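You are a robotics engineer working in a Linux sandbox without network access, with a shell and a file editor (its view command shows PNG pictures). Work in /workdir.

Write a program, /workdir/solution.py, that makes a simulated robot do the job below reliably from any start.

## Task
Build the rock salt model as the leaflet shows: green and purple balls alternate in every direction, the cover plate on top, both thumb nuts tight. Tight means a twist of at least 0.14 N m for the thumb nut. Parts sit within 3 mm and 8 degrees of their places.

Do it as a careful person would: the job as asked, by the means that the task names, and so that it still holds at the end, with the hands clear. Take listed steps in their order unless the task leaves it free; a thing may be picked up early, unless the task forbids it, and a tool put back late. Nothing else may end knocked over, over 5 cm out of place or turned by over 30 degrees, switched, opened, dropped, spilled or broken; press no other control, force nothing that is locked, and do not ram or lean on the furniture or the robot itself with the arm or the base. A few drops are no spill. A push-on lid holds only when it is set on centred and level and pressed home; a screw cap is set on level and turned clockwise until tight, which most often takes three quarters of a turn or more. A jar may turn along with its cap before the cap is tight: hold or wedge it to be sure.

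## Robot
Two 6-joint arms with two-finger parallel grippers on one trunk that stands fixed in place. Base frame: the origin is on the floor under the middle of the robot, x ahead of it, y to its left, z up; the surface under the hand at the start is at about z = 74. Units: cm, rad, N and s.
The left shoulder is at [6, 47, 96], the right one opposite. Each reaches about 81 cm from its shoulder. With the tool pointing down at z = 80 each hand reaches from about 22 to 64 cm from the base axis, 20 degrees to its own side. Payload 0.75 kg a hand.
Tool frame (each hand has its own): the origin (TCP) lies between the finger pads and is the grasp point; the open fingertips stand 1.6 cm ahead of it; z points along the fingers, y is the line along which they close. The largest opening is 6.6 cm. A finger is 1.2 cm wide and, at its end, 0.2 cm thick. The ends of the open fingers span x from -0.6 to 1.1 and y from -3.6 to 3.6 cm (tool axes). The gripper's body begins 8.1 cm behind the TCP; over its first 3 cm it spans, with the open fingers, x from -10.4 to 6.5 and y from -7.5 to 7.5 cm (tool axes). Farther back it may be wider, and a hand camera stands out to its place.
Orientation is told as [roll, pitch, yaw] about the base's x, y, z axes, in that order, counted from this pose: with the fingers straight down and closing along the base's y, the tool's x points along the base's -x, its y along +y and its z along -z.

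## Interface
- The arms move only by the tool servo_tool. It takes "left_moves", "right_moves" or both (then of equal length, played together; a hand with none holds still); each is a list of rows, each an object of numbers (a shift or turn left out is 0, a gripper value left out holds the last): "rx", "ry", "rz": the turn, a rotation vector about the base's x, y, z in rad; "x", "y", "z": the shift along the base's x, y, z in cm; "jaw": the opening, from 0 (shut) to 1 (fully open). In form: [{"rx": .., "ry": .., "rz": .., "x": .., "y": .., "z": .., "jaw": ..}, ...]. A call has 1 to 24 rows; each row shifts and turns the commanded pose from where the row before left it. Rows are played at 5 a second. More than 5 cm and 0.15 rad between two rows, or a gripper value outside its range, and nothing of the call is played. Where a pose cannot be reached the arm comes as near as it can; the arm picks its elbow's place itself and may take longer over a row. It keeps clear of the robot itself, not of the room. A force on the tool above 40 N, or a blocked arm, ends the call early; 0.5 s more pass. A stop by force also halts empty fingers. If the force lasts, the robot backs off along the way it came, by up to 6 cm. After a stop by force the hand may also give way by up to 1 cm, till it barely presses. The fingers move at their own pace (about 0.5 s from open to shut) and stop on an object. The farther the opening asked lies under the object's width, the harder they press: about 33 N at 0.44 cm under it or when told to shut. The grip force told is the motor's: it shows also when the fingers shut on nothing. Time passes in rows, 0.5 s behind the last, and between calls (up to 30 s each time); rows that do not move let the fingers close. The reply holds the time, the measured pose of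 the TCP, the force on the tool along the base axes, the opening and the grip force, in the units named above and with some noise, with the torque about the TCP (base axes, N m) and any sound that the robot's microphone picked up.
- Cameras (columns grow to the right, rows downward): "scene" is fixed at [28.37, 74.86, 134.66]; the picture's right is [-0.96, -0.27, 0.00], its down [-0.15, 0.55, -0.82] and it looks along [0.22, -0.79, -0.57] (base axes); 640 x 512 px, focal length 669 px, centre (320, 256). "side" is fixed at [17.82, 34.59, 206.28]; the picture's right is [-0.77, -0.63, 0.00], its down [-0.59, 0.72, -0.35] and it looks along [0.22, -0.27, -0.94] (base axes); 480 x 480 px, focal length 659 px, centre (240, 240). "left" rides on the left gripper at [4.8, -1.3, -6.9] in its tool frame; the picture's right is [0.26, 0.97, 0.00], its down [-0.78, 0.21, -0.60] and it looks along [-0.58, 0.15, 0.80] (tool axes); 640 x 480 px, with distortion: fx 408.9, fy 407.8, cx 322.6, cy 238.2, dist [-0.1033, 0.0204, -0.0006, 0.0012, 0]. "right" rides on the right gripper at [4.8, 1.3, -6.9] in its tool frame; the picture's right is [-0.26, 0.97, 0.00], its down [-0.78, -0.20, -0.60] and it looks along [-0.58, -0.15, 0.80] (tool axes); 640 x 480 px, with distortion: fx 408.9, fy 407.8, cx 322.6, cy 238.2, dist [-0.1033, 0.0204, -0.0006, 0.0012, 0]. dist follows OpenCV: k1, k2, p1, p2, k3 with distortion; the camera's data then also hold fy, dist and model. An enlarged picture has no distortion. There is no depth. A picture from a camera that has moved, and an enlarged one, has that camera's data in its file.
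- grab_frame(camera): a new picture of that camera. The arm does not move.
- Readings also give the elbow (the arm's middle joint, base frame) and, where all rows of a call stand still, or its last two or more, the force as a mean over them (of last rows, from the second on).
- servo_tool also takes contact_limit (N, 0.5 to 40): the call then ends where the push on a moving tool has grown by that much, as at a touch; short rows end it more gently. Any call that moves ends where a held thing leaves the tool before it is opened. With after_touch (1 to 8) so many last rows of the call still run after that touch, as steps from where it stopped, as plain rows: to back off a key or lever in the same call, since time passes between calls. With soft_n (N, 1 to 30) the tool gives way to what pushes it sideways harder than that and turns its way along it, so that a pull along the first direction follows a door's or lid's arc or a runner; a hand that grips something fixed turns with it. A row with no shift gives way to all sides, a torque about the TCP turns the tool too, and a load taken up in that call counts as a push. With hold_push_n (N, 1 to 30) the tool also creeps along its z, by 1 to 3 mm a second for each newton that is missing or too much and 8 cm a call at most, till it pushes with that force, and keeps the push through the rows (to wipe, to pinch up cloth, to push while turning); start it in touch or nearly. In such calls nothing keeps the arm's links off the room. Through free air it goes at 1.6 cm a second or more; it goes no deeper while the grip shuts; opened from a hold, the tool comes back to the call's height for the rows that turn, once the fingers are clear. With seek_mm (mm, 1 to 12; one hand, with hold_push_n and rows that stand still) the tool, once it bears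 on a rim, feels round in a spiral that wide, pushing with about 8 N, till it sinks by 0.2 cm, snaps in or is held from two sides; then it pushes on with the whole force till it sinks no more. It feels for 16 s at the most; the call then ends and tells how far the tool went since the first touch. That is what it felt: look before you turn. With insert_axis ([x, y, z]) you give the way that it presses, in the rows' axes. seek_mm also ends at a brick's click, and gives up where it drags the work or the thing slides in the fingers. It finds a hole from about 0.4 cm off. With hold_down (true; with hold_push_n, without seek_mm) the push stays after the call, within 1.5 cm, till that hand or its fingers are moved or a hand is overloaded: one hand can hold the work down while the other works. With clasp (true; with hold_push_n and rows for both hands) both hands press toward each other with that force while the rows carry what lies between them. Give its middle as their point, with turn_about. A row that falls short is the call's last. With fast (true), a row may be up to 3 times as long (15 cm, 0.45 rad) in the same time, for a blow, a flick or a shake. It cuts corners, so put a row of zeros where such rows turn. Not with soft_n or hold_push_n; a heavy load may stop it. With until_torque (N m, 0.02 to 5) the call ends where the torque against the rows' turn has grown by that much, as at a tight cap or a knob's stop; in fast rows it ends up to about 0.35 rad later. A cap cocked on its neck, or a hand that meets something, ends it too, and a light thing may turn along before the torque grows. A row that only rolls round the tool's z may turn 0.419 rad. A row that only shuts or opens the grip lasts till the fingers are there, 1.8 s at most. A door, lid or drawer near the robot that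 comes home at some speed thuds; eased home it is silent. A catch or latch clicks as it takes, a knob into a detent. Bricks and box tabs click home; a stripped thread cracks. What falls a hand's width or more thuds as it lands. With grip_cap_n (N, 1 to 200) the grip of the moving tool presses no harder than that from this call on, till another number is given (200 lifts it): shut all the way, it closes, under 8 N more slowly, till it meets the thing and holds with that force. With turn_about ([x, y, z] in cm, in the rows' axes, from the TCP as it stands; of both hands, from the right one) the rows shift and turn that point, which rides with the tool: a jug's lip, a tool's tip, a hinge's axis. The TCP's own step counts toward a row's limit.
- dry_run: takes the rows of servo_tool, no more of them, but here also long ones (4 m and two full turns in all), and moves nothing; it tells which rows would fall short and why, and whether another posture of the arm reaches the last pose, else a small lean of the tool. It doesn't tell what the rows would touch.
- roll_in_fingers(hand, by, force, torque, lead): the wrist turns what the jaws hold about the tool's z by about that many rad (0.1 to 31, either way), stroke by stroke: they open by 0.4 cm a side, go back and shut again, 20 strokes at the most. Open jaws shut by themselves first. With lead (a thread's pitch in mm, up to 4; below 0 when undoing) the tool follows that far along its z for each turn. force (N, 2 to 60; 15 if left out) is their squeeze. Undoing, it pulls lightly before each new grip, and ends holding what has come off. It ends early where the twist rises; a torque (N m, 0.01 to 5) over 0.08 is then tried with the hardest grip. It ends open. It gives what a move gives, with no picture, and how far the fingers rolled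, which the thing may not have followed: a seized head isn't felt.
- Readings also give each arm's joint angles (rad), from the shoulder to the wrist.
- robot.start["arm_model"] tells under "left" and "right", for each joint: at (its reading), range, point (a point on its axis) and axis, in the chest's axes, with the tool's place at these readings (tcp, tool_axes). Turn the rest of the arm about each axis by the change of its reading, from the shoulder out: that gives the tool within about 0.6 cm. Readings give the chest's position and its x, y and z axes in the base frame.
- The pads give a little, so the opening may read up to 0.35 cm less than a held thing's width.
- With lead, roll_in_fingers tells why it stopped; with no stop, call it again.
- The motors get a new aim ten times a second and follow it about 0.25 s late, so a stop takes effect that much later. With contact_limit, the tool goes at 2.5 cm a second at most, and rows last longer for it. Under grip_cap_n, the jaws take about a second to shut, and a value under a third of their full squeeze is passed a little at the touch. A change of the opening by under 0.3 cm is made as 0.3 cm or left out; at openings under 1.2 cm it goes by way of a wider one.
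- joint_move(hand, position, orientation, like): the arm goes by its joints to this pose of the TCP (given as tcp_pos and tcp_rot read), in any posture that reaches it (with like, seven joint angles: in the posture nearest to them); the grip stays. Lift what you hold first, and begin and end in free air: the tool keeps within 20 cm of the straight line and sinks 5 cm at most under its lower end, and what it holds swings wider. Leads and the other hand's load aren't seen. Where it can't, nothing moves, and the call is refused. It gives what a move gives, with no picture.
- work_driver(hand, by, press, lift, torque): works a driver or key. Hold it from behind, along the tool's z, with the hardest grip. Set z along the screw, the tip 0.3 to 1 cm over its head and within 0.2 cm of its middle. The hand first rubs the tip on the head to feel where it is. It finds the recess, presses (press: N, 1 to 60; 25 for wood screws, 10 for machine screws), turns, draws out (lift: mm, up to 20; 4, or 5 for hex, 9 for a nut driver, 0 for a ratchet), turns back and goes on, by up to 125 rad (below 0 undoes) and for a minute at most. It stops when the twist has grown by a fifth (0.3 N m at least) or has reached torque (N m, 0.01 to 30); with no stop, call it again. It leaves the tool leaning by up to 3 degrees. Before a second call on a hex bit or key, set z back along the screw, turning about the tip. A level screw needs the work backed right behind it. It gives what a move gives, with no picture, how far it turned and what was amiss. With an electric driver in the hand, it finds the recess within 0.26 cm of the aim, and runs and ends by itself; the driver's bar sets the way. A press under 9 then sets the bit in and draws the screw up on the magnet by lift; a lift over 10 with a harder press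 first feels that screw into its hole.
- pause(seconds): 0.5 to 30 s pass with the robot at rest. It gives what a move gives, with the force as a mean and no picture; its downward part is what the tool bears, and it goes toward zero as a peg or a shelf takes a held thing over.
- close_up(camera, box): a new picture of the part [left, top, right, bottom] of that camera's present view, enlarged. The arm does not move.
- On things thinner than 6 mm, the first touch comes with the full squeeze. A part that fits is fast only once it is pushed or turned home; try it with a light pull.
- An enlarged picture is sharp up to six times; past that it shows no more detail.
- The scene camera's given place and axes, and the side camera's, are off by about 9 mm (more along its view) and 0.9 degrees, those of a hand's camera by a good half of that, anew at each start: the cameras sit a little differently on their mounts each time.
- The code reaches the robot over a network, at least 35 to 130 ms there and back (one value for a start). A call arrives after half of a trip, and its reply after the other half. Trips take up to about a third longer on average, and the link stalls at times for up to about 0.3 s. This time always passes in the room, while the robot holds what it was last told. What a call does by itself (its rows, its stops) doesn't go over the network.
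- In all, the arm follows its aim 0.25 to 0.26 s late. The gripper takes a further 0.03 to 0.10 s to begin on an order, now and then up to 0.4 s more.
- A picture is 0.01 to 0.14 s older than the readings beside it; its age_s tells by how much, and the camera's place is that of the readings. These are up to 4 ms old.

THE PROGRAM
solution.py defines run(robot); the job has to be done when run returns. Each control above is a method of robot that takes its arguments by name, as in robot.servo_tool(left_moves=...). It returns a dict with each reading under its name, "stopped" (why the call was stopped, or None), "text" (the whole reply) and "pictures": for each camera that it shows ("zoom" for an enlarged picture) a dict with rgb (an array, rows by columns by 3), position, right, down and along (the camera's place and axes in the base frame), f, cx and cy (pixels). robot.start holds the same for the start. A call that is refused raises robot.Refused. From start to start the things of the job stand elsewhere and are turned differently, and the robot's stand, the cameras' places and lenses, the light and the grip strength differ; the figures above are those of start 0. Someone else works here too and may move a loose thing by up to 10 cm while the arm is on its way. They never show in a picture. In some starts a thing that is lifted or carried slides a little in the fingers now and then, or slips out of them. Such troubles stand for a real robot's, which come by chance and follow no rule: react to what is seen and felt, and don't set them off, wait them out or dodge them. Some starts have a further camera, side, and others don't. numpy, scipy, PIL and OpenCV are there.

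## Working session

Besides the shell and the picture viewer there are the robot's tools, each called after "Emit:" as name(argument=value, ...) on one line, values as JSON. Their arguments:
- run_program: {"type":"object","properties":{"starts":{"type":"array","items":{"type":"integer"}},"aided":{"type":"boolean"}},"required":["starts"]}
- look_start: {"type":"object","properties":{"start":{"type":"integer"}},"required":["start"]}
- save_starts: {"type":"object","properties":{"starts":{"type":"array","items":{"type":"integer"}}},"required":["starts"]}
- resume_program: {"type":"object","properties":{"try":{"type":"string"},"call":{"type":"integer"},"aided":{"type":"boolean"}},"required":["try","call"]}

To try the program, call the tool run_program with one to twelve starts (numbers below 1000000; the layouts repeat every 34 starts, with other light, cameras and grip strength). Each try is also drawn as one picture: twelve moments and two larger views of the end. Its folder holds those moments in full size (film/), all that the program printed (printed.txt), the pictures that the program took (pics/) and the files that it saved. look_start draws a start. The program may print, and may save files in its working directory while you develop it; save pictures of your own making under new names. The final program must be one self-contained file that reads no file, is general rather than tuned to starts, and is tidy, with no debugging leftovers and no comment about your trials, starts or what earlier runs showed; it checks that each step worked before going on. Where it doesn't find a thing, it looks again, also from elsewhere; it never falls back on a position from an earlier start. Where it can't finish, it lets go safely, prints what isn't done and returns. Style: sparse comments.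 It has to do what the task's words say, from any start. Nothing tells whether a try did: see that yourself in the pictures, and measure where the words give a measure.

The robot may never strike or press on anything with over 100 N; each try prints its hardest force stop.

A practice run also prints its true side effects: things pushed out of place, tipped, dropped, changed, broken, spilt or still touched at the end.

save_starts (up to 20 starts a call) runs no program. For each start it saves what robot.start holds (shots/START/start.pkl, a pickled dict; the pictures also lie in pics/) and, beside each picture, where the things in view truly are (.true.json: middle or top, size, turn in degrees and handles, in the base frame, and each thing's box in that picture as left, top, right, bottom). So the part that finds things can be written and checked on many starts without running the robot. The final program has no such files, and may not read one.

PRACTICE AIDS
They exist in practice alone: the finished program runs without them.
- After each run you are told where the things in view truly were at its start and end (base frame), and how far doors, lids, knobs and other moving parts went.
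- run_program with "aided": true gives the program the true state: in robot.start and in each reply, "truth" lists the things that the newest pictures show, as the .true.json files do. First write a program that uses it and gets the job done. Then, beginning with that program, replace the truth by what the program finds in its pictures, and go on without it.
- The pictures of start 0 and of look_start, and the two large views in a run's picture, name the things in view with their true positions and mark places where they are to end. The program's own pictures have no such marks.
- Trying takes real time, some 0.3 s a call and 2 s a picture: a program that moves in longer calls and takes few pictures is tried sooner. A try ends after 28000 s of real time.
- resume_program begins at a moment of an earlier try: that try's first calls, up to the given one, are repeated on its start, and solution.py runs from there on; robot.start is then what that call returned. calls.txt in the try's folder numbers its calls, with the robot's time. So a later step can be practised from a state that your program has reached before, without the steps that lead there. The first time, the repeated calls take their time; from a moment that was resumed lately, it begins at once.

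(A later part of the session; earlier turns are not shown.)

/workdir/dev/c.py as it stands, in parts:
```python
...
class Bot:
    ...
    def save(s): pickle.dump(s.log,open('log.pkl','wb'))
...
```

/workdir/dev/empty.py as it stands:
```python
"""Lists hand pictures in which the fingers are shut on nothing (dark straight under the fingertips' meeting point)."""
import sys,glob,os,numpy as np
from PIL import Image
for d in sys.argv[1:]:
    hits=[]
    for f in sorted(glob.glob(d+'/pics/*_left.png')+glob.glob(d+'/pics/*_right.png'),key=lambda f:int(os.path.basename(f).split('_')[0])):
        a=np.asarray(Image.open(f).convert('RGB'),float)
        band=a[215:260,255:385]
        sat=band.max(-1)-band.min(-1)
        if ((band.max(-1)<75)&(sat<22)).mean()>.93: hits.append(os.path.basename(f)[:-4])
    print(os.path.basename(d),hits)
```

Emit:
run_program(starts=[512,513,514,515,516,517,518,519,520,521,522,523])

```text
start 512: the program ran to its end; ended at 1738 s after 1019 calls; force stops 0; side effects: none; picture: runs/061_start512/film.png
truly, at the start (base frame, cm): sodium ball middle [52.9, -20.7, 76.3], turned -75.0 degrees; sodium ball middle [48.4, -28.1, 76.3], turned -75.0 degrees; chloride ball middle [54.4, -26.5, 77.2], turned -75.0 degrees; chloride ball middle [51.3, -14.9, 77.2], turned -75.0 degrees; sodium ball middle [45.3, -16.6, 76.3], turned -75.0 degrees; sodium ball middle [51.9, 13.9, 76.3], turned -81.0 degrees; chloride ball middle [46.9, -22.3, 77.2], turned -75.0 degrees; chloride ball middle [51.1, 19.9, 77.2], turned -81.0 degrees; sodium ball middle [45.8, 13.0, 76.3], turned -81.0 degrees; sodium ball middle [44.9, 18.9, 76.3], turned -81.0 degrees; chloride ball middle [50.2, 25.8, 77.2], turned -81.0 degrees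; chloride ball middle [44.0, 24.9, 77.2], turned -81.0 degrees; cover plate middle [64.8, -23.7, 76.0], turned -87.0 degrees; thumb nut middle [64.4, -17.3, 75.5], turned 93.0 degrees; thumb nut middle [65.2, -30.1, 75.5], turned 93.0 degrees; lattice stand middle [51.5, 1.0, 80.9], turned -90.0 degrees
truly, at the end (base frame, cm): sodium ball middle [53.5, -1.1, 83.9], turned -34.0 degrees; sodium ball middle [53.4, -1.2, 77.8], turned -35.0 degrees; chloride ball middle [53.4, -1.1, 80.8], turned -35.0 degrees; chloride ball middle [50.1, -0.9, 83.9], turned -33.0 degrees; sodium ball middle [50.2, -0.9, 80.9], turned -36.0 degrees; sodium ball middle [50.4, 2.4, 83.9], turned -110.0 degrees; chloride ball middle [50.1, -1.0, 77.8], turned -36.0 degrees; chloride ball middle [53.7, 2.2, 83.9], turned -127.0 degrees; sodium ball middle [53.8, 2.2, 80.9], turned -145.0 degrees; sodium ball middle [50.4, 2.4, 77.8], turned -130.0 degrees; chloride ball middle [50.3, 2.4, 80.8], turned -130.0 degrees; chloride ball middle [53.7, 2.2, 77.8], turned -127.0 degrees; cover plate middle [51.9, 0.7, 86.3], turned -4.0 degrees; thumb nut middle [53.7, 2.2, 87.4], turned 43.0 degrees; thumb nut middle [50.1, -0.9, 87.4], turned 47.0 degrees; peg board middle [49.5, -22.3, 75.1], turned -74.0 degrees
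The rock salt model is built.

start 513: the program ran to its end; ended at 1930 s after 1104 calls; force stops 0; side effects: none; picture: runs/061_start513/film.png
truly, at the start (base frame, cm): sodium ball middle [52.6, -19.6, 76.3], turned -64.0 degrees; sodium ball middle [49.6, -27.7, 76.3], turned -64.0 degrees; chloride ball middle [55.2, -25.0, 77.2], turned -64.0 degrees; chloride ball middle [50.0, -14.2, 77.2], turned -64.0 degrees; sodium ball middle [44.4, -16.9, 76.3], turned -64.0 degrees; sodium ball middle [52.7, 16.6, 76.3], turned -67.0 degrees; chloride ball middle [47.0, -22.3, 77.2], turned -64.0 degrees; chloride ball middle [50.4, 22.1, 77.2], turned -67.0 degrees; sodium ball middle [47.0, 14.2, 76.3], turned -67.0 degrees; sodium ball middle [44.7, 19.7, 76.3], turned -67.0 degrees; chloride ball middle [48.0, 27.6, 77.2], turned -67.0 degrees; chloride ball middle [42.3, 25.2, 77.2], turned -67.0 degrees; cover plate middle [65.2, -17.9, 76.0], turned -97.0 degrees; thumb nut middle [65.9, -11.5, 75.5], turned 83.0 degrees; thumb nut middle [64.4, -24.3, 75.5], turned 83.0 degrees; peg board middle [47.5, 20.9, 75.1], turned -67.0 degrees
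truly, at the end (base frame, cm): sodium ball middle [53.5, -1.4, 83.9], turned -28.0 degrees; sodium ball middle [53.5, -1.3, 77.8], turned -22.0 degrees; chloride ball middle [53.5, -1.4, 80.8], turned -30.0 degrees; chloride ball middle [50.1, -1.1, 83.9], turned -25.0 degrees; sodium ball middle [50.1, -1.1, 80.9], turned -24.0 degrees; sodium ball middle [50.4, 2.2, 83.9], turned -120.0 degrees; chloride ball middle [50.1, -1.1, 77.8], turned -20.0 degrees; chloride ball middle [53.8, 1.9, 83.9], turned -113.0 degrees; sodium ball middle [53.8, 1.9, 80.9], turned -112.0 degrees; sodium ball middle [50.5, 2.2, 77.8], turned -116.0 degrees; chloride ball middle [50.4, 2.3, 80.8], turned -118.0 degrees; chloride ball middle [53.8, 1.9, 77.8], turned -102.0 degrees; cover plate middle [52.0, 0.4, 86.3], turned -5.0 degrees; thumb nut middle [53.8, 1.9, 87.4], turned 44.0 degrees; thumb nut middle [50.1, -1.1, 87.4], turned 41.0 degrees; peg board middle [49.5, -21.5, 75.1], turned -64.0 degrees
The rock salt model is built.

start 514: the program ran to its end; ended at 1810 s after 1084 calls; force stops 0; side effects: none; picture: runs/061_start514/film.png
truly, at the start (base frame, cm): sodium ball middle [52.1, -24.1, 76.3], turned -129.0 degrees; sodium ball middle [43.6, -24.9, 76.3], turned -129.0 degrees; chloride ball middle [48.4, -28.8, 77.2], turned -129.0 degrees; chloride ball middle [55.9, -19.5, 77.2], turned -129.0 degrees; sodium ball middle [51.1, -15.6, 76.3], turned -129.0 degrees; sodium ball middle [52.8, 18.2, 76.3], turned -79.0 degrees; chloride ball middle [47.3, -20.2, 77.2], turned -129.0 degrees; chloride ball middle [51.6, 24.0, 77.2], turned -79.0 degrees; sodium ball middle [46.7, 16.9, 76.3], turned -79.0 degrees; sodium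 ball middle [45.5, 22.8, 76.3], turned -79.0 degrees; chloride ball middle [50.4, 29.9, 77.2], turned -79.0 degrees; chloride ball middle [44.4, 28.7, 77.2], turned -79.0 degrees; cover plate middle [66.0, -18.7, 76.0], turned -90.0 degrees; thumb nut middle [66.0, -12.3, 75.5], turned 90.0 degrees; thumb nut middle [66.0, -25.1, 75.5], turned 90.0 degrees; wash bottle middle [47.5, -40.0, 78.2], turned -99.0 degrees
truly, at the end (base frame, cm): sodium ball middle [50.5, 0.0, 80.9], turned -76.0 degrees; sodium ball middle [53.9, 0.4, 77.8], turned -76.0 degrees; chloride ball middle [50.6, 0.0, 77.8], turned -67.0 degrees; chloride ball middle [50.5, 0.0, 83.9], turned -76.0 degrees; sodium ball middle [53.9, 0.4, 83.9], turned -80.0 degrees; sodium ball middle [50.2, 3.3, 83.9], turned -119.0 degrees; chloride ball middle [53.9, 0.4, 80.8], turned -79.0 degrees; chloride ball middle [53.6, 3.7, 83.9], turned -116.0 degrees; sodium ball middle [50.2, 3.3, 77.8], turned -118.0 degrees; chloride ball middle [50.2, 3.3, 80.8], turned -118.0 degrees; chloride ball middle [53.5, 3.7, 77.8], turned -117.0 degrees; cover plate middle [52.0, 1.9, 86.3], turned 6.0 degrees; thumb nut middle [53.5, 3.7, 87.4], turned 5.0 degrees; thumb nut middle [50.6, 0.0, 87.4], turned 103.0 degrees; peg board middle [49.5, -22.5, 75.1], turned -129.0 degrees; peg board middle [48.2, 23.8, 75.1], turned -79.0 degrees
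The rock salt model is built.

start 515: the program ran to its end; ended at 1755 s after 1017 calls; force stops 0; side effects: none; picture: runs/061_start515/film.png
truly, at the start (base frame, cm): sodium ball middle [50.2, -21.1, 76.3], turned -87.0 degrees; sodium ball middle [44.3, -27.5, 76.3], turned -87.0 degrees; chloride ball middle [50.5, -27.1, 77.2], turned -87.0 degrees; chloride ball middle [49.9, -15.2, 77.2], turned -87.0 degrees; sodium ball middle [43.7, -15.5, 76.3], turned -87.0 degrees; sodium ball middle [56.2, 20.2, 76.3], turned -80.0 degrees; chloride ball middle [44.0, -21.5, 77.2], turned -87.0 degrees; chloride ball middle [55.2, 26.1, 77.2], turned -80.0 degrees; sodium ball middle [50.1, 19.1, 76.3], turned -80.0 degrees; sodium ball middle [49.1, 25.0, 76.3], turned -80.0 degrees; chloride ball middle [54.1, 32.0, 77.2], turned -80.0 degrees; chloride ball middle [48.0, 30.9, 77.2], turned -80.0 degrees; cover plate middle [62.9, -20.5, 76.0], turned -67.0 degrees; thumb nut middle [60.4, -14.6, 75.5], turned 113.0 degrees; thumb nut middle [65.5, -26.3, 75.5], turned 113.0 degrees; lattice stand middle [51.5, 1.0, 80.9], turned -90.0 degrees
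truly, at the end (base frame, cm): sodium ball middle [53.5, -0.3, 83.9], turned -33.0 degrees; sodium ball middle [53.5, -0.3, 77.8], turned -41.0 degrees; chloride ball middle [53.5, -0.3, 80.8], turned -34.0 degrees; chloride ball middle [50.2, -0.5, 83.9], turned -41.0 degrees; sodium ball middle [50.2, -0.4, 80.9], turned -41.0 degrees; sodium ball middle [50.0, 2.8, 83.9], turned -124.0 degrees; chloride ball middle [50.2, -0.4, 77.8], turned -42.0 degrees; chloride ball middle [53.5, 3.0, 83.9], turned -123.0 degrees; sodium ball middle [53.4, 3.1, 80.9], turned -122.0 degrees; sodium ball middle [50.1, 2.8, 77.8], turned -128.0 degrees; chloride ball middle [50.1, 2.9, 80.8], turned -123.0 degrees; chloride ball middle [53.4, 3.1, 77.8], turned -130.0 degrees; cover plate middle [51.8, 1.3, 86.3], turned 2.0 degrees; thumb nut middle [50.2, -0.5, 87.4], turned 84.0 degrees; thumb nut middle [53.4, 3.0, 87.4], turned 152.0 degrees; peg board middle [46.9, -21.6, 75.1], turned -86.0 degrees
The rock salt model is built.

start 516: the program ran to its end; ended at 1871 s after 1141 calls; force stops 0; side effects: none; picture: runs/061_start516/film.png
truly, at the start (base frame, cm): sodium ball middle [54.3, -18.0, 76.3], turned -100.0 degrees; sodium ball middle [47.1, -22.9, 76.3], turned -100.0 degrees; chloride ball middle [53.2, -23.9, 77.2], turned -100.0 degrees; chloride ball middle [55.3, -12.1, 77.2], turned -100.0 degrees; sodium ball middle [49.2, -11.0, 76.3], turned -100.0 degrees; sodium ball middle [57.0, 17.1, 76.3], turned -111.0 degrees; chloride ball middle [48.2, -16.9, 77.2], turned -100.0 degrees; chloride ball middle [59.2, 22.7, 77.2], turned -111.0 degrees; sodium ball middle [51.3, 19.4, 76.3], turned -111.0 degrees; sodium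 ball middle [53.5, 25.0, 76.3], turned -111.0 degrees; chloride ball middle [61.4, 28.3, 77.2], turned -111.0 degrees; chloride ball middle [55.7, 30.6, 77.2], turned -111.0 degrees; cover plate middle [68.7, -18.0, 76.0], turned -94.0 degrees; thumb nut middle [69.2, -11.6, 75.5], turned 86.0 degrees; thumb nut middle [68.2, -24.4, 75.5], turned 86.0 degrees; peg board middle [51.2, -17.5, 75.1], turned -100.0 degrees
truly, at the end (base frame, cm): sodium ball middle [54.4, 1.5, 83.9], turned -46.0 degrees; sodium ball middle [54.4, 1.5, 77.8], turned -50.0 degrees; chloride ball middle [54.3, 1.5, 80.8], turned -44.0 degrees; chloride ball middle [51.1, 0.6, 83.9], turned -58.0 degrees; sodium ball middle [51.2, 0.7, 80.9], turned -56.0 degrees; sodium ball middle [50.3, 3.9, 83.9], turned -137.0 degrees; chloride ball middle [51.1, 0.6, 77.8], turned -40.0 degrees; chloride ball middle [50.3, 3.9, 80.8], turned -142.0 degrees; sodium ball middle [53.5, 4.7, 80.9], turned -140.0 degrees; sodium ball middle [50.4, 3.9, 77.8], turned -146.0 degrees; chloride ball middle [53.5, 4.7, 83.9], turned -140.0 degrees; chloride ball middle [53.6, 4.7, 77.8], turned -141.0 degrees; cover plate middle [52.3, 2.7, 86.3], turned 14.0 degrees; thumb nut middle [53.6, 4.7, 87.4], turned 26.0 degrees; thumb nut middle [51.1, 0.6, 87.4], turned 77.0 degrees; peg board middle [50.9, -17.8, 75.1], turned -100.0 degrees
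The rock salt model is built.

start 517: the program ran to its end; ended at 1772 s after 1077 calls; force stops 0; side effects: none; picture: runs/061_start517/film.png
truly, at the start (base frame, cm): sodium ball middle [50.5, -18.2, 76.3], turned -76.0 degrees; sodium ball middle [45.9, -25.5, 76.3], turned -76.0 degrees; chloride ball middle [51.9, -24.0, 77.2], turned -76.0 degrees; chloride ball middle [49.0, -12.4, 77.2], turned -76.0 degrees; sodium ball middle [43.0, -13.9, 76.3], turned -76.0 degrees; sodium ball middle [55.6, 18.2, 76.3], turned -55.0 degrees; chloride ball middle [44.4, -19.7, 77.2], turned -76.0 degrees; chloride ball middle [52.2, 23.1, 77.2], turned -55.0 degrees; sodium ball middle [50.6, 14.6, 76.3], turned -55.0 degrees; sodium ball middle [47.1, 19.5, 76.3], turned -55.0 degrees; chloride ball middle [48.7, 28.0, 77.2], turned -55.0 degrees; chloride ball middle [43.6, 24.4, 77.2], turned -55.0 degrees; cover plate middle [65.7, -14.2, 76.0], turned -84.0 degrees; thumb nut middle [65.0, -7.9, 75.5], turned 96.0 degrees; thumb nut middle [66.4, -20.6, 75.5], turned 96.0 degrees; peg board middle [49.6, 21.3, 75.1], turned -55.0 degrees
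truly, at the end (base frame, cm): sodium ball middle [53.6, -0.3, 83.9], turned -23.0 degrees; sodium ball middle [53.6, -0.3, 77.8], turned -25.0 degrees; chloride ball middle [53.6, -0.3, 80.8], turned -27.0 degrees; chloride ball middle [50.2, -0.4, 83.9], turned -25.0 degrees; sodium ball middle [50.3, -0.5, 80.9], turned -25.0 degrees; sodium ball middle [50.0, 2.9, 83.9], turned -98.0 degrees; chloride ball middle [50.2, -0.4, 77.8], turned -25.0 degrees; chloride ball middle [53.3, 3.1, 83.9], turned -94.0 degrees; sodium ball middle [53.4, 3.0, 80.9], turned -96.0 degrees; sodium ball middle [50.1, 2.9, 77.8], turned -98.0 degrees; chloride ball middle [50.0, 2.9, 80.8], turned -98.0 degrees; chloride ball middle [53.4, 3.0, 77.8], turned -96.0 degrees; cover plate middle [51.8, 1.3, 86.3], turned 3.0 degrees; thumb nut middle [53.4, 3.1, 87.4], turned 26.0 degrees; thumb nut middle [50.2, -0.4, 87.4], turned 80.0 degrees; peg board middle [47.0, -19.6, 75.1], turned -75.0 degrees
The rock salt model is built.

start 518: the program ran to its end; ended at 1868 s after 1103 calls; force stops 0; side effects: none; picture: runs/061_start518/film.png
truly, at the start (base frame, cm): sodium ball middle [47.2, -21.2, 76.3], turned -63.0 degrees; sodium ball middle [44.4, -29.3, 76.3], turned -63.0 degrees; chloride ball middle [50.0, -26.5, 77.2], turned -63.0 degrees; chloride ball middle [44.5, -15.8, 77.2], turned -63.0 degrees; sodium ball middle [39.0, -18.6, 76.3], turned -63.0 degrees; sodium ball middle [48.7, 15.3, 76.3], turned -126.0 degrees; chloride ball middle [41.7, -24.0, 77.2], turned -63.0 degrees; chloride ball middle [52.3, 20.1, 77.2], turned -126.0 degrees; sodium ball middle [43.7, 18.9, 76.3], turned -126.0 degrees; sodium ball middle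 [47.2, 23.7, 76.3], turned -126.0 degrees; chloride ball middle [55.8, 25.0, 77.2], turned -126.0 degrees; chloride ball middle [50.7, 28.6, 77.2], turned -126.0 degrees; cover plate middle [59.8, -26.0, 76.0], turned -96.0 degrees; thumb nut middle [60.6, -19.6, 75.5], turned 84.0 degrees; thumb nut middle [59.1, -32.3, 75.5], turned 84.0 degrees; lattice stand middle [51.5, 1.0, 80.9], turned -90.0 degrees
truly, at the end (base frame, cm): sodium ball middle [53.4, -0.4, 83.9], turned -15.0 degrees; sodium ball middle [53.3, -0.4, 77.8], turned -11.0 degrees; chloride ball middle [53.4, -0.3, 80.8], turned -16.0 degrees; chloride ball middle [50.0, -0.4, 83.9], turned -15.0 degrees; sodium ball middle [50.0, -0.4, 80.9], turned -16.0 degrees; sodium ball middle [49.9, 2.9, 83.9], turned -169.0 degrees; chloride ball middle [50.1, -0.4, 77.8], turned -16.0 degrees; chloride ball middle [50.0, 2.9, 80.8], turned -170.0 degrees; sodium ball middle [50.0, 2.9, 77.8], turned -170.0 degrees; sodium ball middle [53.3, 2.9, 80.9], turned -169.0 degrees; chloride ball middle [53.4, 2.9, 83.9], turned -168.0 degrees; chloride ball middle [53.3, 3.0, 77.8], turned 180.0 degrees; cover plate middle [51.7, 1.3, 86.3], turned 0.0 degrees; thumb nut middle [53.3, 3.0, 87.4], turned 81.0 degrees; thumb nut middle [50.0, -0.5, 87.4], turned 76.0 degrees; peg board middle [49.4, 22.5, 75.1], turned -126.0 degrees
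The rock salt model is built.

start 519: the program ran to its end; ended at 1979 s after 1117 calls; force stops 0; side effects: none; picture: runs/061_start519/film.png
truly, at the start (base frame, cm): sodium ball middle [44.1, -17.3, 76.3], turned -75.0 degrees; sodium ball middle [39.7, -24.7, 76.3], turned -75.0 degrees; chloride ball middle [45.7, -23.1, 77.2], turned -75.0 degrees; chloride ball middle [42.5, -11.5, 77.2], turned -75.0 degrees; sodium ball middle [36.5, -13.2, 76.3], turned -75.0 degrees; sodium ball middle [62.3, 15.8, 76.3], turned -119.0 degrees; chloride ball middle [38.1, -18.9, 77.2], turned -75.0 degrees; chloride ball middle [65.2, 21.0, 77.2], turned -119.0 degrees; sodium ball middle [56.9, 18.8, 76.3], turned -119.0 degrees; sodium ball middle [59.8, 24.0, 76.3], turned -119.0 degrees; chloride ball middle [68.1, 26.3, 77.2], turned -119.0 degrees; chloride ball middle [62.7, 29.3, 77.2], turned -119.0 degrees; cover plate middle [61.3, -18.0, 76.0], turned -96.0 degrees; thumb nut middle [62.0, -11.7, 75.5], turned 84.0 degrees; thumb nut middle [60.6, -24.4, 75.5], turned 84.0 degrees; peg board middle [41.1, -18.1, 75.1], turned -75.0 degrees
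truly, at the end (base frame, cm): sodium ball middle [53.2, -0.7, 83.9], turned -32.0 degrees; chloride ball middle [53.2, -0.7, 80.8], turned -32.0 degrees; chloride ball middle [49.8, -0.6, 83.9], turned -28.0 degrees; sodium ball middle [49.9, -0.6, 80.9], turned -28.0 degrees; sodium ball middle [49.9, 2.8, 83.9], turned -174.0 degrees; chloride ball middle [49.8, -0.6, 77.8], turned -29.0 degrees; chloride ball middle [49.9, 2.8, 80.8], turned -164.0 degrees; sodium ball middle [49.9, 2.7, 77.8], turned -165.0 degrees; sodium ball middle [53.2, 2.7, 80.9], turned -163.0 degrees; chloride ball middle [53.2, 2.7, 83.9], turned -164.0 degrees; chloride ball middle [53.3, 2.7, 77.8], turned -163.0 degrees; cover plate middle [51.5, 1.0, 86.3], turned 0.0 degrees; thumb nut middle [53.2, 2.7, 87.4], turned 45.0 degrees; thumb nut middle [49.8, -0.6, 87.4], turned 70.0 degrees; peg board middle [61.4, 22.6, 75.1], turned -120.0 degrees; peg board middle [40.8, -18.7, 75.1], turned -75.0 degrees
The rock salt model is built.

start 520: the program ran to its end; ended at 606 s after 391 calls; force stops 0; side effects: none; picture: runs/061_start520/film.png
truly, at the start (base frame, cm): sodium ball middle [48.5, -21.4, 76.3], turned -92.0 degrees; sodium ball middle [42.1, -27.2, 76.3], turned -92.0 degrees; chloride ball middle [48.3, -27.4, 77.2], turned -92.0 degrees; chloride ball middle [48.7, -15.4, 77.2], turned -92.0 degrees; sodium ball middle [42.5, -15.2, 76.3], turned -92.0 degrees; sodium ball middle [50.6, 13.4, 76.3], turned -78.0 degrees; chloride ball middle [42.3, -21.2, 77.2], turned -92.0 degrees; chloride ball middle [49.4, 19.2, 77.2], turned -78.0 degrees; sodium ball middle [44.5, 12.1, 76.3], turned -78.0 degrees; sodium ball middle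 [43.3, 18.0, 76.3], turned -78.0 degrees; chloride ball middle [48.1, 25.1, 77.2], turned -78.0 degrees; chloride ball middle [42.1, 23.9, 77.2], turned -78.0 degrees; cover plate middle [64.1, -10.4, 76.0], turned -90.0 degrees; thumb nut middle [64.1, -4.0, 75.5], turned 90.0 degrees; thumb nut middle [64.0, -16.8, 75.5], turned 90.0 degrees; peg board middle [46.3, 18.6, 75.1], turned -78.0 degrees
truly, at the end (base frame, cm): sodium ball middle [53.2, -0.7, 83.9], turned -50.0 degrees; sodium ball middle [53.2, -0.7, 77.8], turned -51.0 degrees; chloride ball middle [53.1, -0.7, 80.8], turned -34.0 degrees; chloride ball middle [49.8, -0.6, 83.9], turned -46.0 degrees; sodium ball middle [49.8, -0.7, 80.9], turned -47.0 degrees; sodium ball middle [49.9, 2.7, 83.9], turned -107.0 degrees; chloride ball middle [49.8, -0.7, 77.8], turned -46.0 degrees; chloride ball middle [53.2, 2.7, 83.9], turned -125.0 degrees; sodium ball middle [53.2, 2.7, 80.9], turned -124.0 degrees; sodium ball middle [49.8, 2.7, 77.8], turned -127.0 degrees; chloride ball middle [49.9, 2.7, 80.8], turned -127.0 degrees; chloride ball middle [53.1, 2.7, 77.8], turned -124.0 degrees; cover plate middle [64.1, -10.4, 76.0], turned -90.0 degrees; thumb nut middle [64.1, -4.0, 75.5], turned 90.0 degrees; thumb nut middle [64.0, -16.8, 75.5], turned 90.0 degrees; peg board middle [45.8, 19.2, 75.1], turned -79.0 degrees
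Not done: 1 cover plate not on top, 2 thumb nuts not tight. Reason: the cover plate isn't on the stand.

start 521: the program ran to its end; ended at 1906 s after 1180 calls; force stops 0; side effects: none; picture: runs/061_start521/film.png
truly, at the start (base frame, cm): sodium ball middle [49.5, -20.5, 76.3], turned -61.0 degrees; sodium ball middle [46.9, -28.8, 76.3], turned -61.0 degrees; chloride ball middle [52.4, -25.8, 77.2], turned -61.0 degrees; chloride ball middle [46.6, -15.3, 77.2], turned -61.0 degrees; sodium ball middle [41.2, -18.3, 76.3], turned -61.0 degrees; sodium ball middle [61.7, 15.9, 76.3], turned -72.0 degrees; chloride ball middle [44.0, -23.5, 77.2], turned -61.0 degrees; chloride ball middle [59.8, 21.6, 77.2], turned -72.0 degrees; sodium ball middle [55.8, 14.0, 76.3], turned -72.0 degrees; sodium ball middle [54.0, 19.7, 76.3], turned -72.0 degrees; chloride ball middle [58.0, 27.3, 77.2], turned -72.0 degrees; chloride ball middle [52.1, 25.4, 77.2], turned -72.0 degrees; cover plate middle [65.6, -18.7, 76.0], turned -94.0 degrees; thumb nut middle [66.1, -12.3, 75.5], turned 86.0 degrees; thumb nut middle [65.2, -25.1, 75.5], turned 86.0 degrees; wash bottle middle [47.5, -40.0, 78.2], turned -99.0 degrees
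truly, at the end (base frame, cm): sodium ball middle [53.9, 0.0, 83.9], turned -14.0 degrees; sodium ball middle [53.9, 0.1, 77.8], turned 16.0 degrees; chloride ball middle [53.9, 0.0, 80.8], turned -14.0 degrees; chloride ball middle [50.6, -0.2, 83.9], turned -3.0 degrees; sodium ball middle [50.6, -0.1, 80.9], turned -8.0 degrees; sodium ball middle [50.5, 3.2, 83.9], turned -114.0 degrees; chloride ball middle [50.6, -0.2, 77.8], turned -5.0 degrees; chloride ball middle [53.8, 3.4, 83.9], turned -112.0 degrees; sodium ball middle [53.8, 3.4, 80.9], turned -94.0 degrees; sodium ball middle [50.4, 3.2, 77.8], turned -112.0 degrees; chloride ball middle [50.5, 3.2, 80.8], turned -113.0 degrees; chloride ball middle [53.8, 3.3, 77.8], turned -111.0 degrees; cover plate middle [52.2, 1.6, 86.3], turned 3.0 degrees; thumb nut middle [53.8, 3.4, 87.4], turned 60.0 degrees; thumb nut middle [50.6, -0.1, 87.4], turned 83.0 degrees; peg board middle [56.4, 21.4, 75.1], turned -72.0 degrees
The rock salt model is built.

start 522: the program ran to its end; ended at 1774 s after 1056 calls; force stops 0; side effects: none; picture: runs/061_start522/film.png
truly, at the start (base frame, cm): sodium ball middle [45.9, -19.0, 76.3], turned -92.0 degrees; sodium ball middle [39.6, -24.8, 76.3], turned -92.0 degrees; chloride ball middle [45.8, -25.0, 77.2], turned -92.0 degrees; chloride ball middle [46.1, -13.0, 77.2], turned -92.0 degrees; sodium ball middle [39.9, -12.8, 76.3], turned -92.0 degrees; sodium ball middle [57.1, 16.3, 76.3], turned -98.0 degrees; chloride ball middle [39.7, -18.8, 77.2], turned -92.0 degrees; chloride ball middle [57.9, 22.3, 77.2], turned -98.0 degrees; sodium ball middle [50.9, 17.2, 76.3], turned -98.0 degrees; sodium ball middle [51.8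, 23.2, 76.3], turned -98.0 degrees; chloride ball middle [58.8, 28.2, 77.2], turned -98.0 degrees; chloride ball middle [52.6, 29.1, 77.2], turned -98.0 degrees; cover plate middle [57.9, -16.1, 76.0], turned -109.0 degrees; thumb nut middle [60.0, -10.1, 75.5], turned 71.0 degrees; thumb nut middle [55.8, -22.2, 75.5], turned 71.0 degrees; peg board middle [42.8, -18.9, 75.1], turned -92.0 degrees
truly, at the end (base frame, cm): sodium ball middle [53.5, -0.4, 83.9], turned -45.0 degrees; sodium ball middle [50.2, -0.6, 80.9], turned -51.0 degrees; chloride ball middle [53.6, -0.4, 80.8], turned -46.0 degrees; chloride ball middle [50.2, -0.5, 83.9], turned -45.0 degrees; sodium ball middle [53.6, -0.4, 77.8], turned -44.0 degrees; sodium ball middle [50.1, 2.8, 83.9], turned -140.0 degrees; chloride ball middle [50.2, -0.6, 77.8], turned -52.0 degrees; chloride ball middle [53.5, 2.9, 83.9], turned -142.0 degrees; sodium ball middle [53.4, 2.9, 80.9], turned -134.0 degrees; sodium ball middle [50.2, 2.8, 77.8], turned -141.0 degrees; chloride ball middle [50.1, 2.8, 80.8], turned -141.0 degrees; chloride ball middle [53.5, 2.9, 77.8], turned -140.0 degrees; cover plate middle [51.9, 1.3, 86.3], turned 2.0 degrees; thumb nut middle [53.5, 2.9, 87.4], turned -1.0 degrees; thumb nut middle [50.2, -0.5, 87.4], turned 63.0 degrees; peg board middle [42.8, -19.2, 75.1], turned -91.0 degrees
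The rock salt model is built.

start 523: the program ran to its end; ended at 1854 s after 1099 calls; force stops 0; side effects: none; picture: runs/061_start523/film.png
truly, at the start (base frame, cm): sodium ball middle [49.6, -21.7, 76.3], turned -122.0 degrees; sodium ball middle [41.1, -23.5, 76.3], turned -122.0 degrees; chloride ball middle [46.4, -26.8, 77.2], turned -122.0 degrees; chloride ball middle [52.8, -16.7, 77.2], turned -122.0 degrees; sodium ball middle [47.5, -13.3, 76.3], turned -122.0 degrees; sodium ball middle [43.6, 13.6, 76.3], turned -97.0 degrees; chloride ball middle [44.3, -18.4, 77.2], turned -122.0 degrees; chloride ball middle [44.3, 19.6, 77.2], turned -97.0 degrees; sodium ball middle [37.4, 14.4, 76.3], turned -97.0 degrees; sodium ball middle [38.2, 20.4, 76.3], turned -97.0 degrees; chloride ball middle [45.1, 25.5, 77.2], turned -97.0 degrees; chloride ball middle [39.0, 26.3, 77.2], turned -97.0 degrees; cover plate middle [64.1, -18.8, 76.0], turned -79.0 degrees; thumb nut middle [62.9, -12.5, 75.5], turned 101.0 degrees; thumb nut middle [65.4, -25.1, 75.5], turned 101.0 degrees; peg board middle [41.3, 20.0, 75.1], turned -97.0 degrees
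truly, at the end (base frame, cm): sodium ball middle [50.3, -0.2, 80.9], turned -69.0 degrees; sodium ball middle [53.7, 0.1, 77.8], turned -71.0 degrees; chloride ball middle [50.3, -0.2, 77.8], turned -69.0 degrees; chloride ball middle [50.4, -0.3, 83.9], turned -70.0 degrees; sodium ball middle [53.7, 0.1, 83.9], turned -72.0 degrees; sodium ball middle [50.0, 3.0, 83.9], turned -150.0 degrees; chloride ball middle [53.7, 0.1, 80.8], turned -72.0 degrees; chloride ball middle [53.4, 3.4, 83.9], turned -135.0 degrees; sodium ball middle [53.4, 3.4, 80.9], turned -136.0 degrees; sodium ball middle [50.0, 3.1, 77.8], turned -140.0 degrees; chloride ball middle [50.0, 3.1, 80.8], turned -139.0 degrees; chloride ball middle [53.3, 3.4, 77.8], turned -135.0 degrees; cover plate middle [51.8, 1.6, 86.3], turned 6.0 degrees; thumb nut middle [50.3, -0.3, 87.4], turned 42.0 degrees; thumb nut middle [53.4, 3.4, 87.4], turned 85.0 degrees; peg board middle [46.5, -20.4, 75.1], turned -123.0 degrees
The rock salt model is built.
```

```bash
cd /workdir && python dev/empty.py runs/061_* ; tail -48 runs/061_start520/calls.txt | awk '{printf "%s:%s:%s  ", $1,$2,$4} END {print ""}'; python - <<'E'
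from PIL import Image, ImageDraw
import glob,os
fs=sorted(glob.glob('runs/061_start520/pics/*.png'),key=lambda f:int(os.path.basename(f).split('_')[0]))[-16:]
W,H=400,300
im=Image.new('RGB',(4*W,((len(fs)+3)//4)*H))
for i,f in enumerate(fs):
    t=Image.open(f).convert('RGB').resize((W,H)); ImageDraw.Draw(t).text((4,4),os.path.basename(f),fill=(255,255,0))
    im.paste(t,((i%4)*W,(i//4)*H))
im.save('/tmp/chk/520.png')
E
```

```text
061_start512 []
061_start513 []
061_start514 []
061_start515 []
061_start516 []
061_start517 []
061_start518 []
061_start519 []
061_start520 []
061_start521 []
061_start522 []
061_start523 []
344:526.7:servo_tool  345:528.3:servo_tool  346:528.3:grab_frame  347:529.7:servo_tool  348:531.3:servo_tool  349:535.5:servo_tool  350:535.6:grab_frame  351:536.6:servo_tool  352:537.6:servo_tool  353:539.4:servo_tool  354:541.1:servo_tool  355:541.2:grab_frame  356:543.2:servo_tool  357:543.3:grab_frame  358:545.3:servo_tool  359:546.3:servo_tool  360:547.9:servo_tool  361:549.2:servo_tool  362:549.3:grab_frame  363:551.9:servo_tool  364:553.5:servo_tool  365:553.6:grab_frame  366:555.6:servo_tool  367:555.6:grab_frame  368:562.1:servo_tool  369:562.2:grab_frame  370:565.8:servo_tool  371:565.9:grab_frame  372:567.9:servo_tool  373:567.9:grab_frame  374:574.4:servo_tool  375:574.5:grab_frame  376:578.2:servo_tool  377:578.2:grab_frame  378:580.2:servo_tool  379:580.3:grab_frame  380:586.7:servo_tool  381:586.8:grab_frame  382:590.4:servo_tool  383:590.5:grab_frame  384:592.5:servo_tool  385:592.5:grab_frame  386:599.0:servo_tool  387:599.1:grab_frame  388:600.1:servo_tool  389:601.1:servo_tool  390:602.1:servo_tool  391:605.7:servo_tool  
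```

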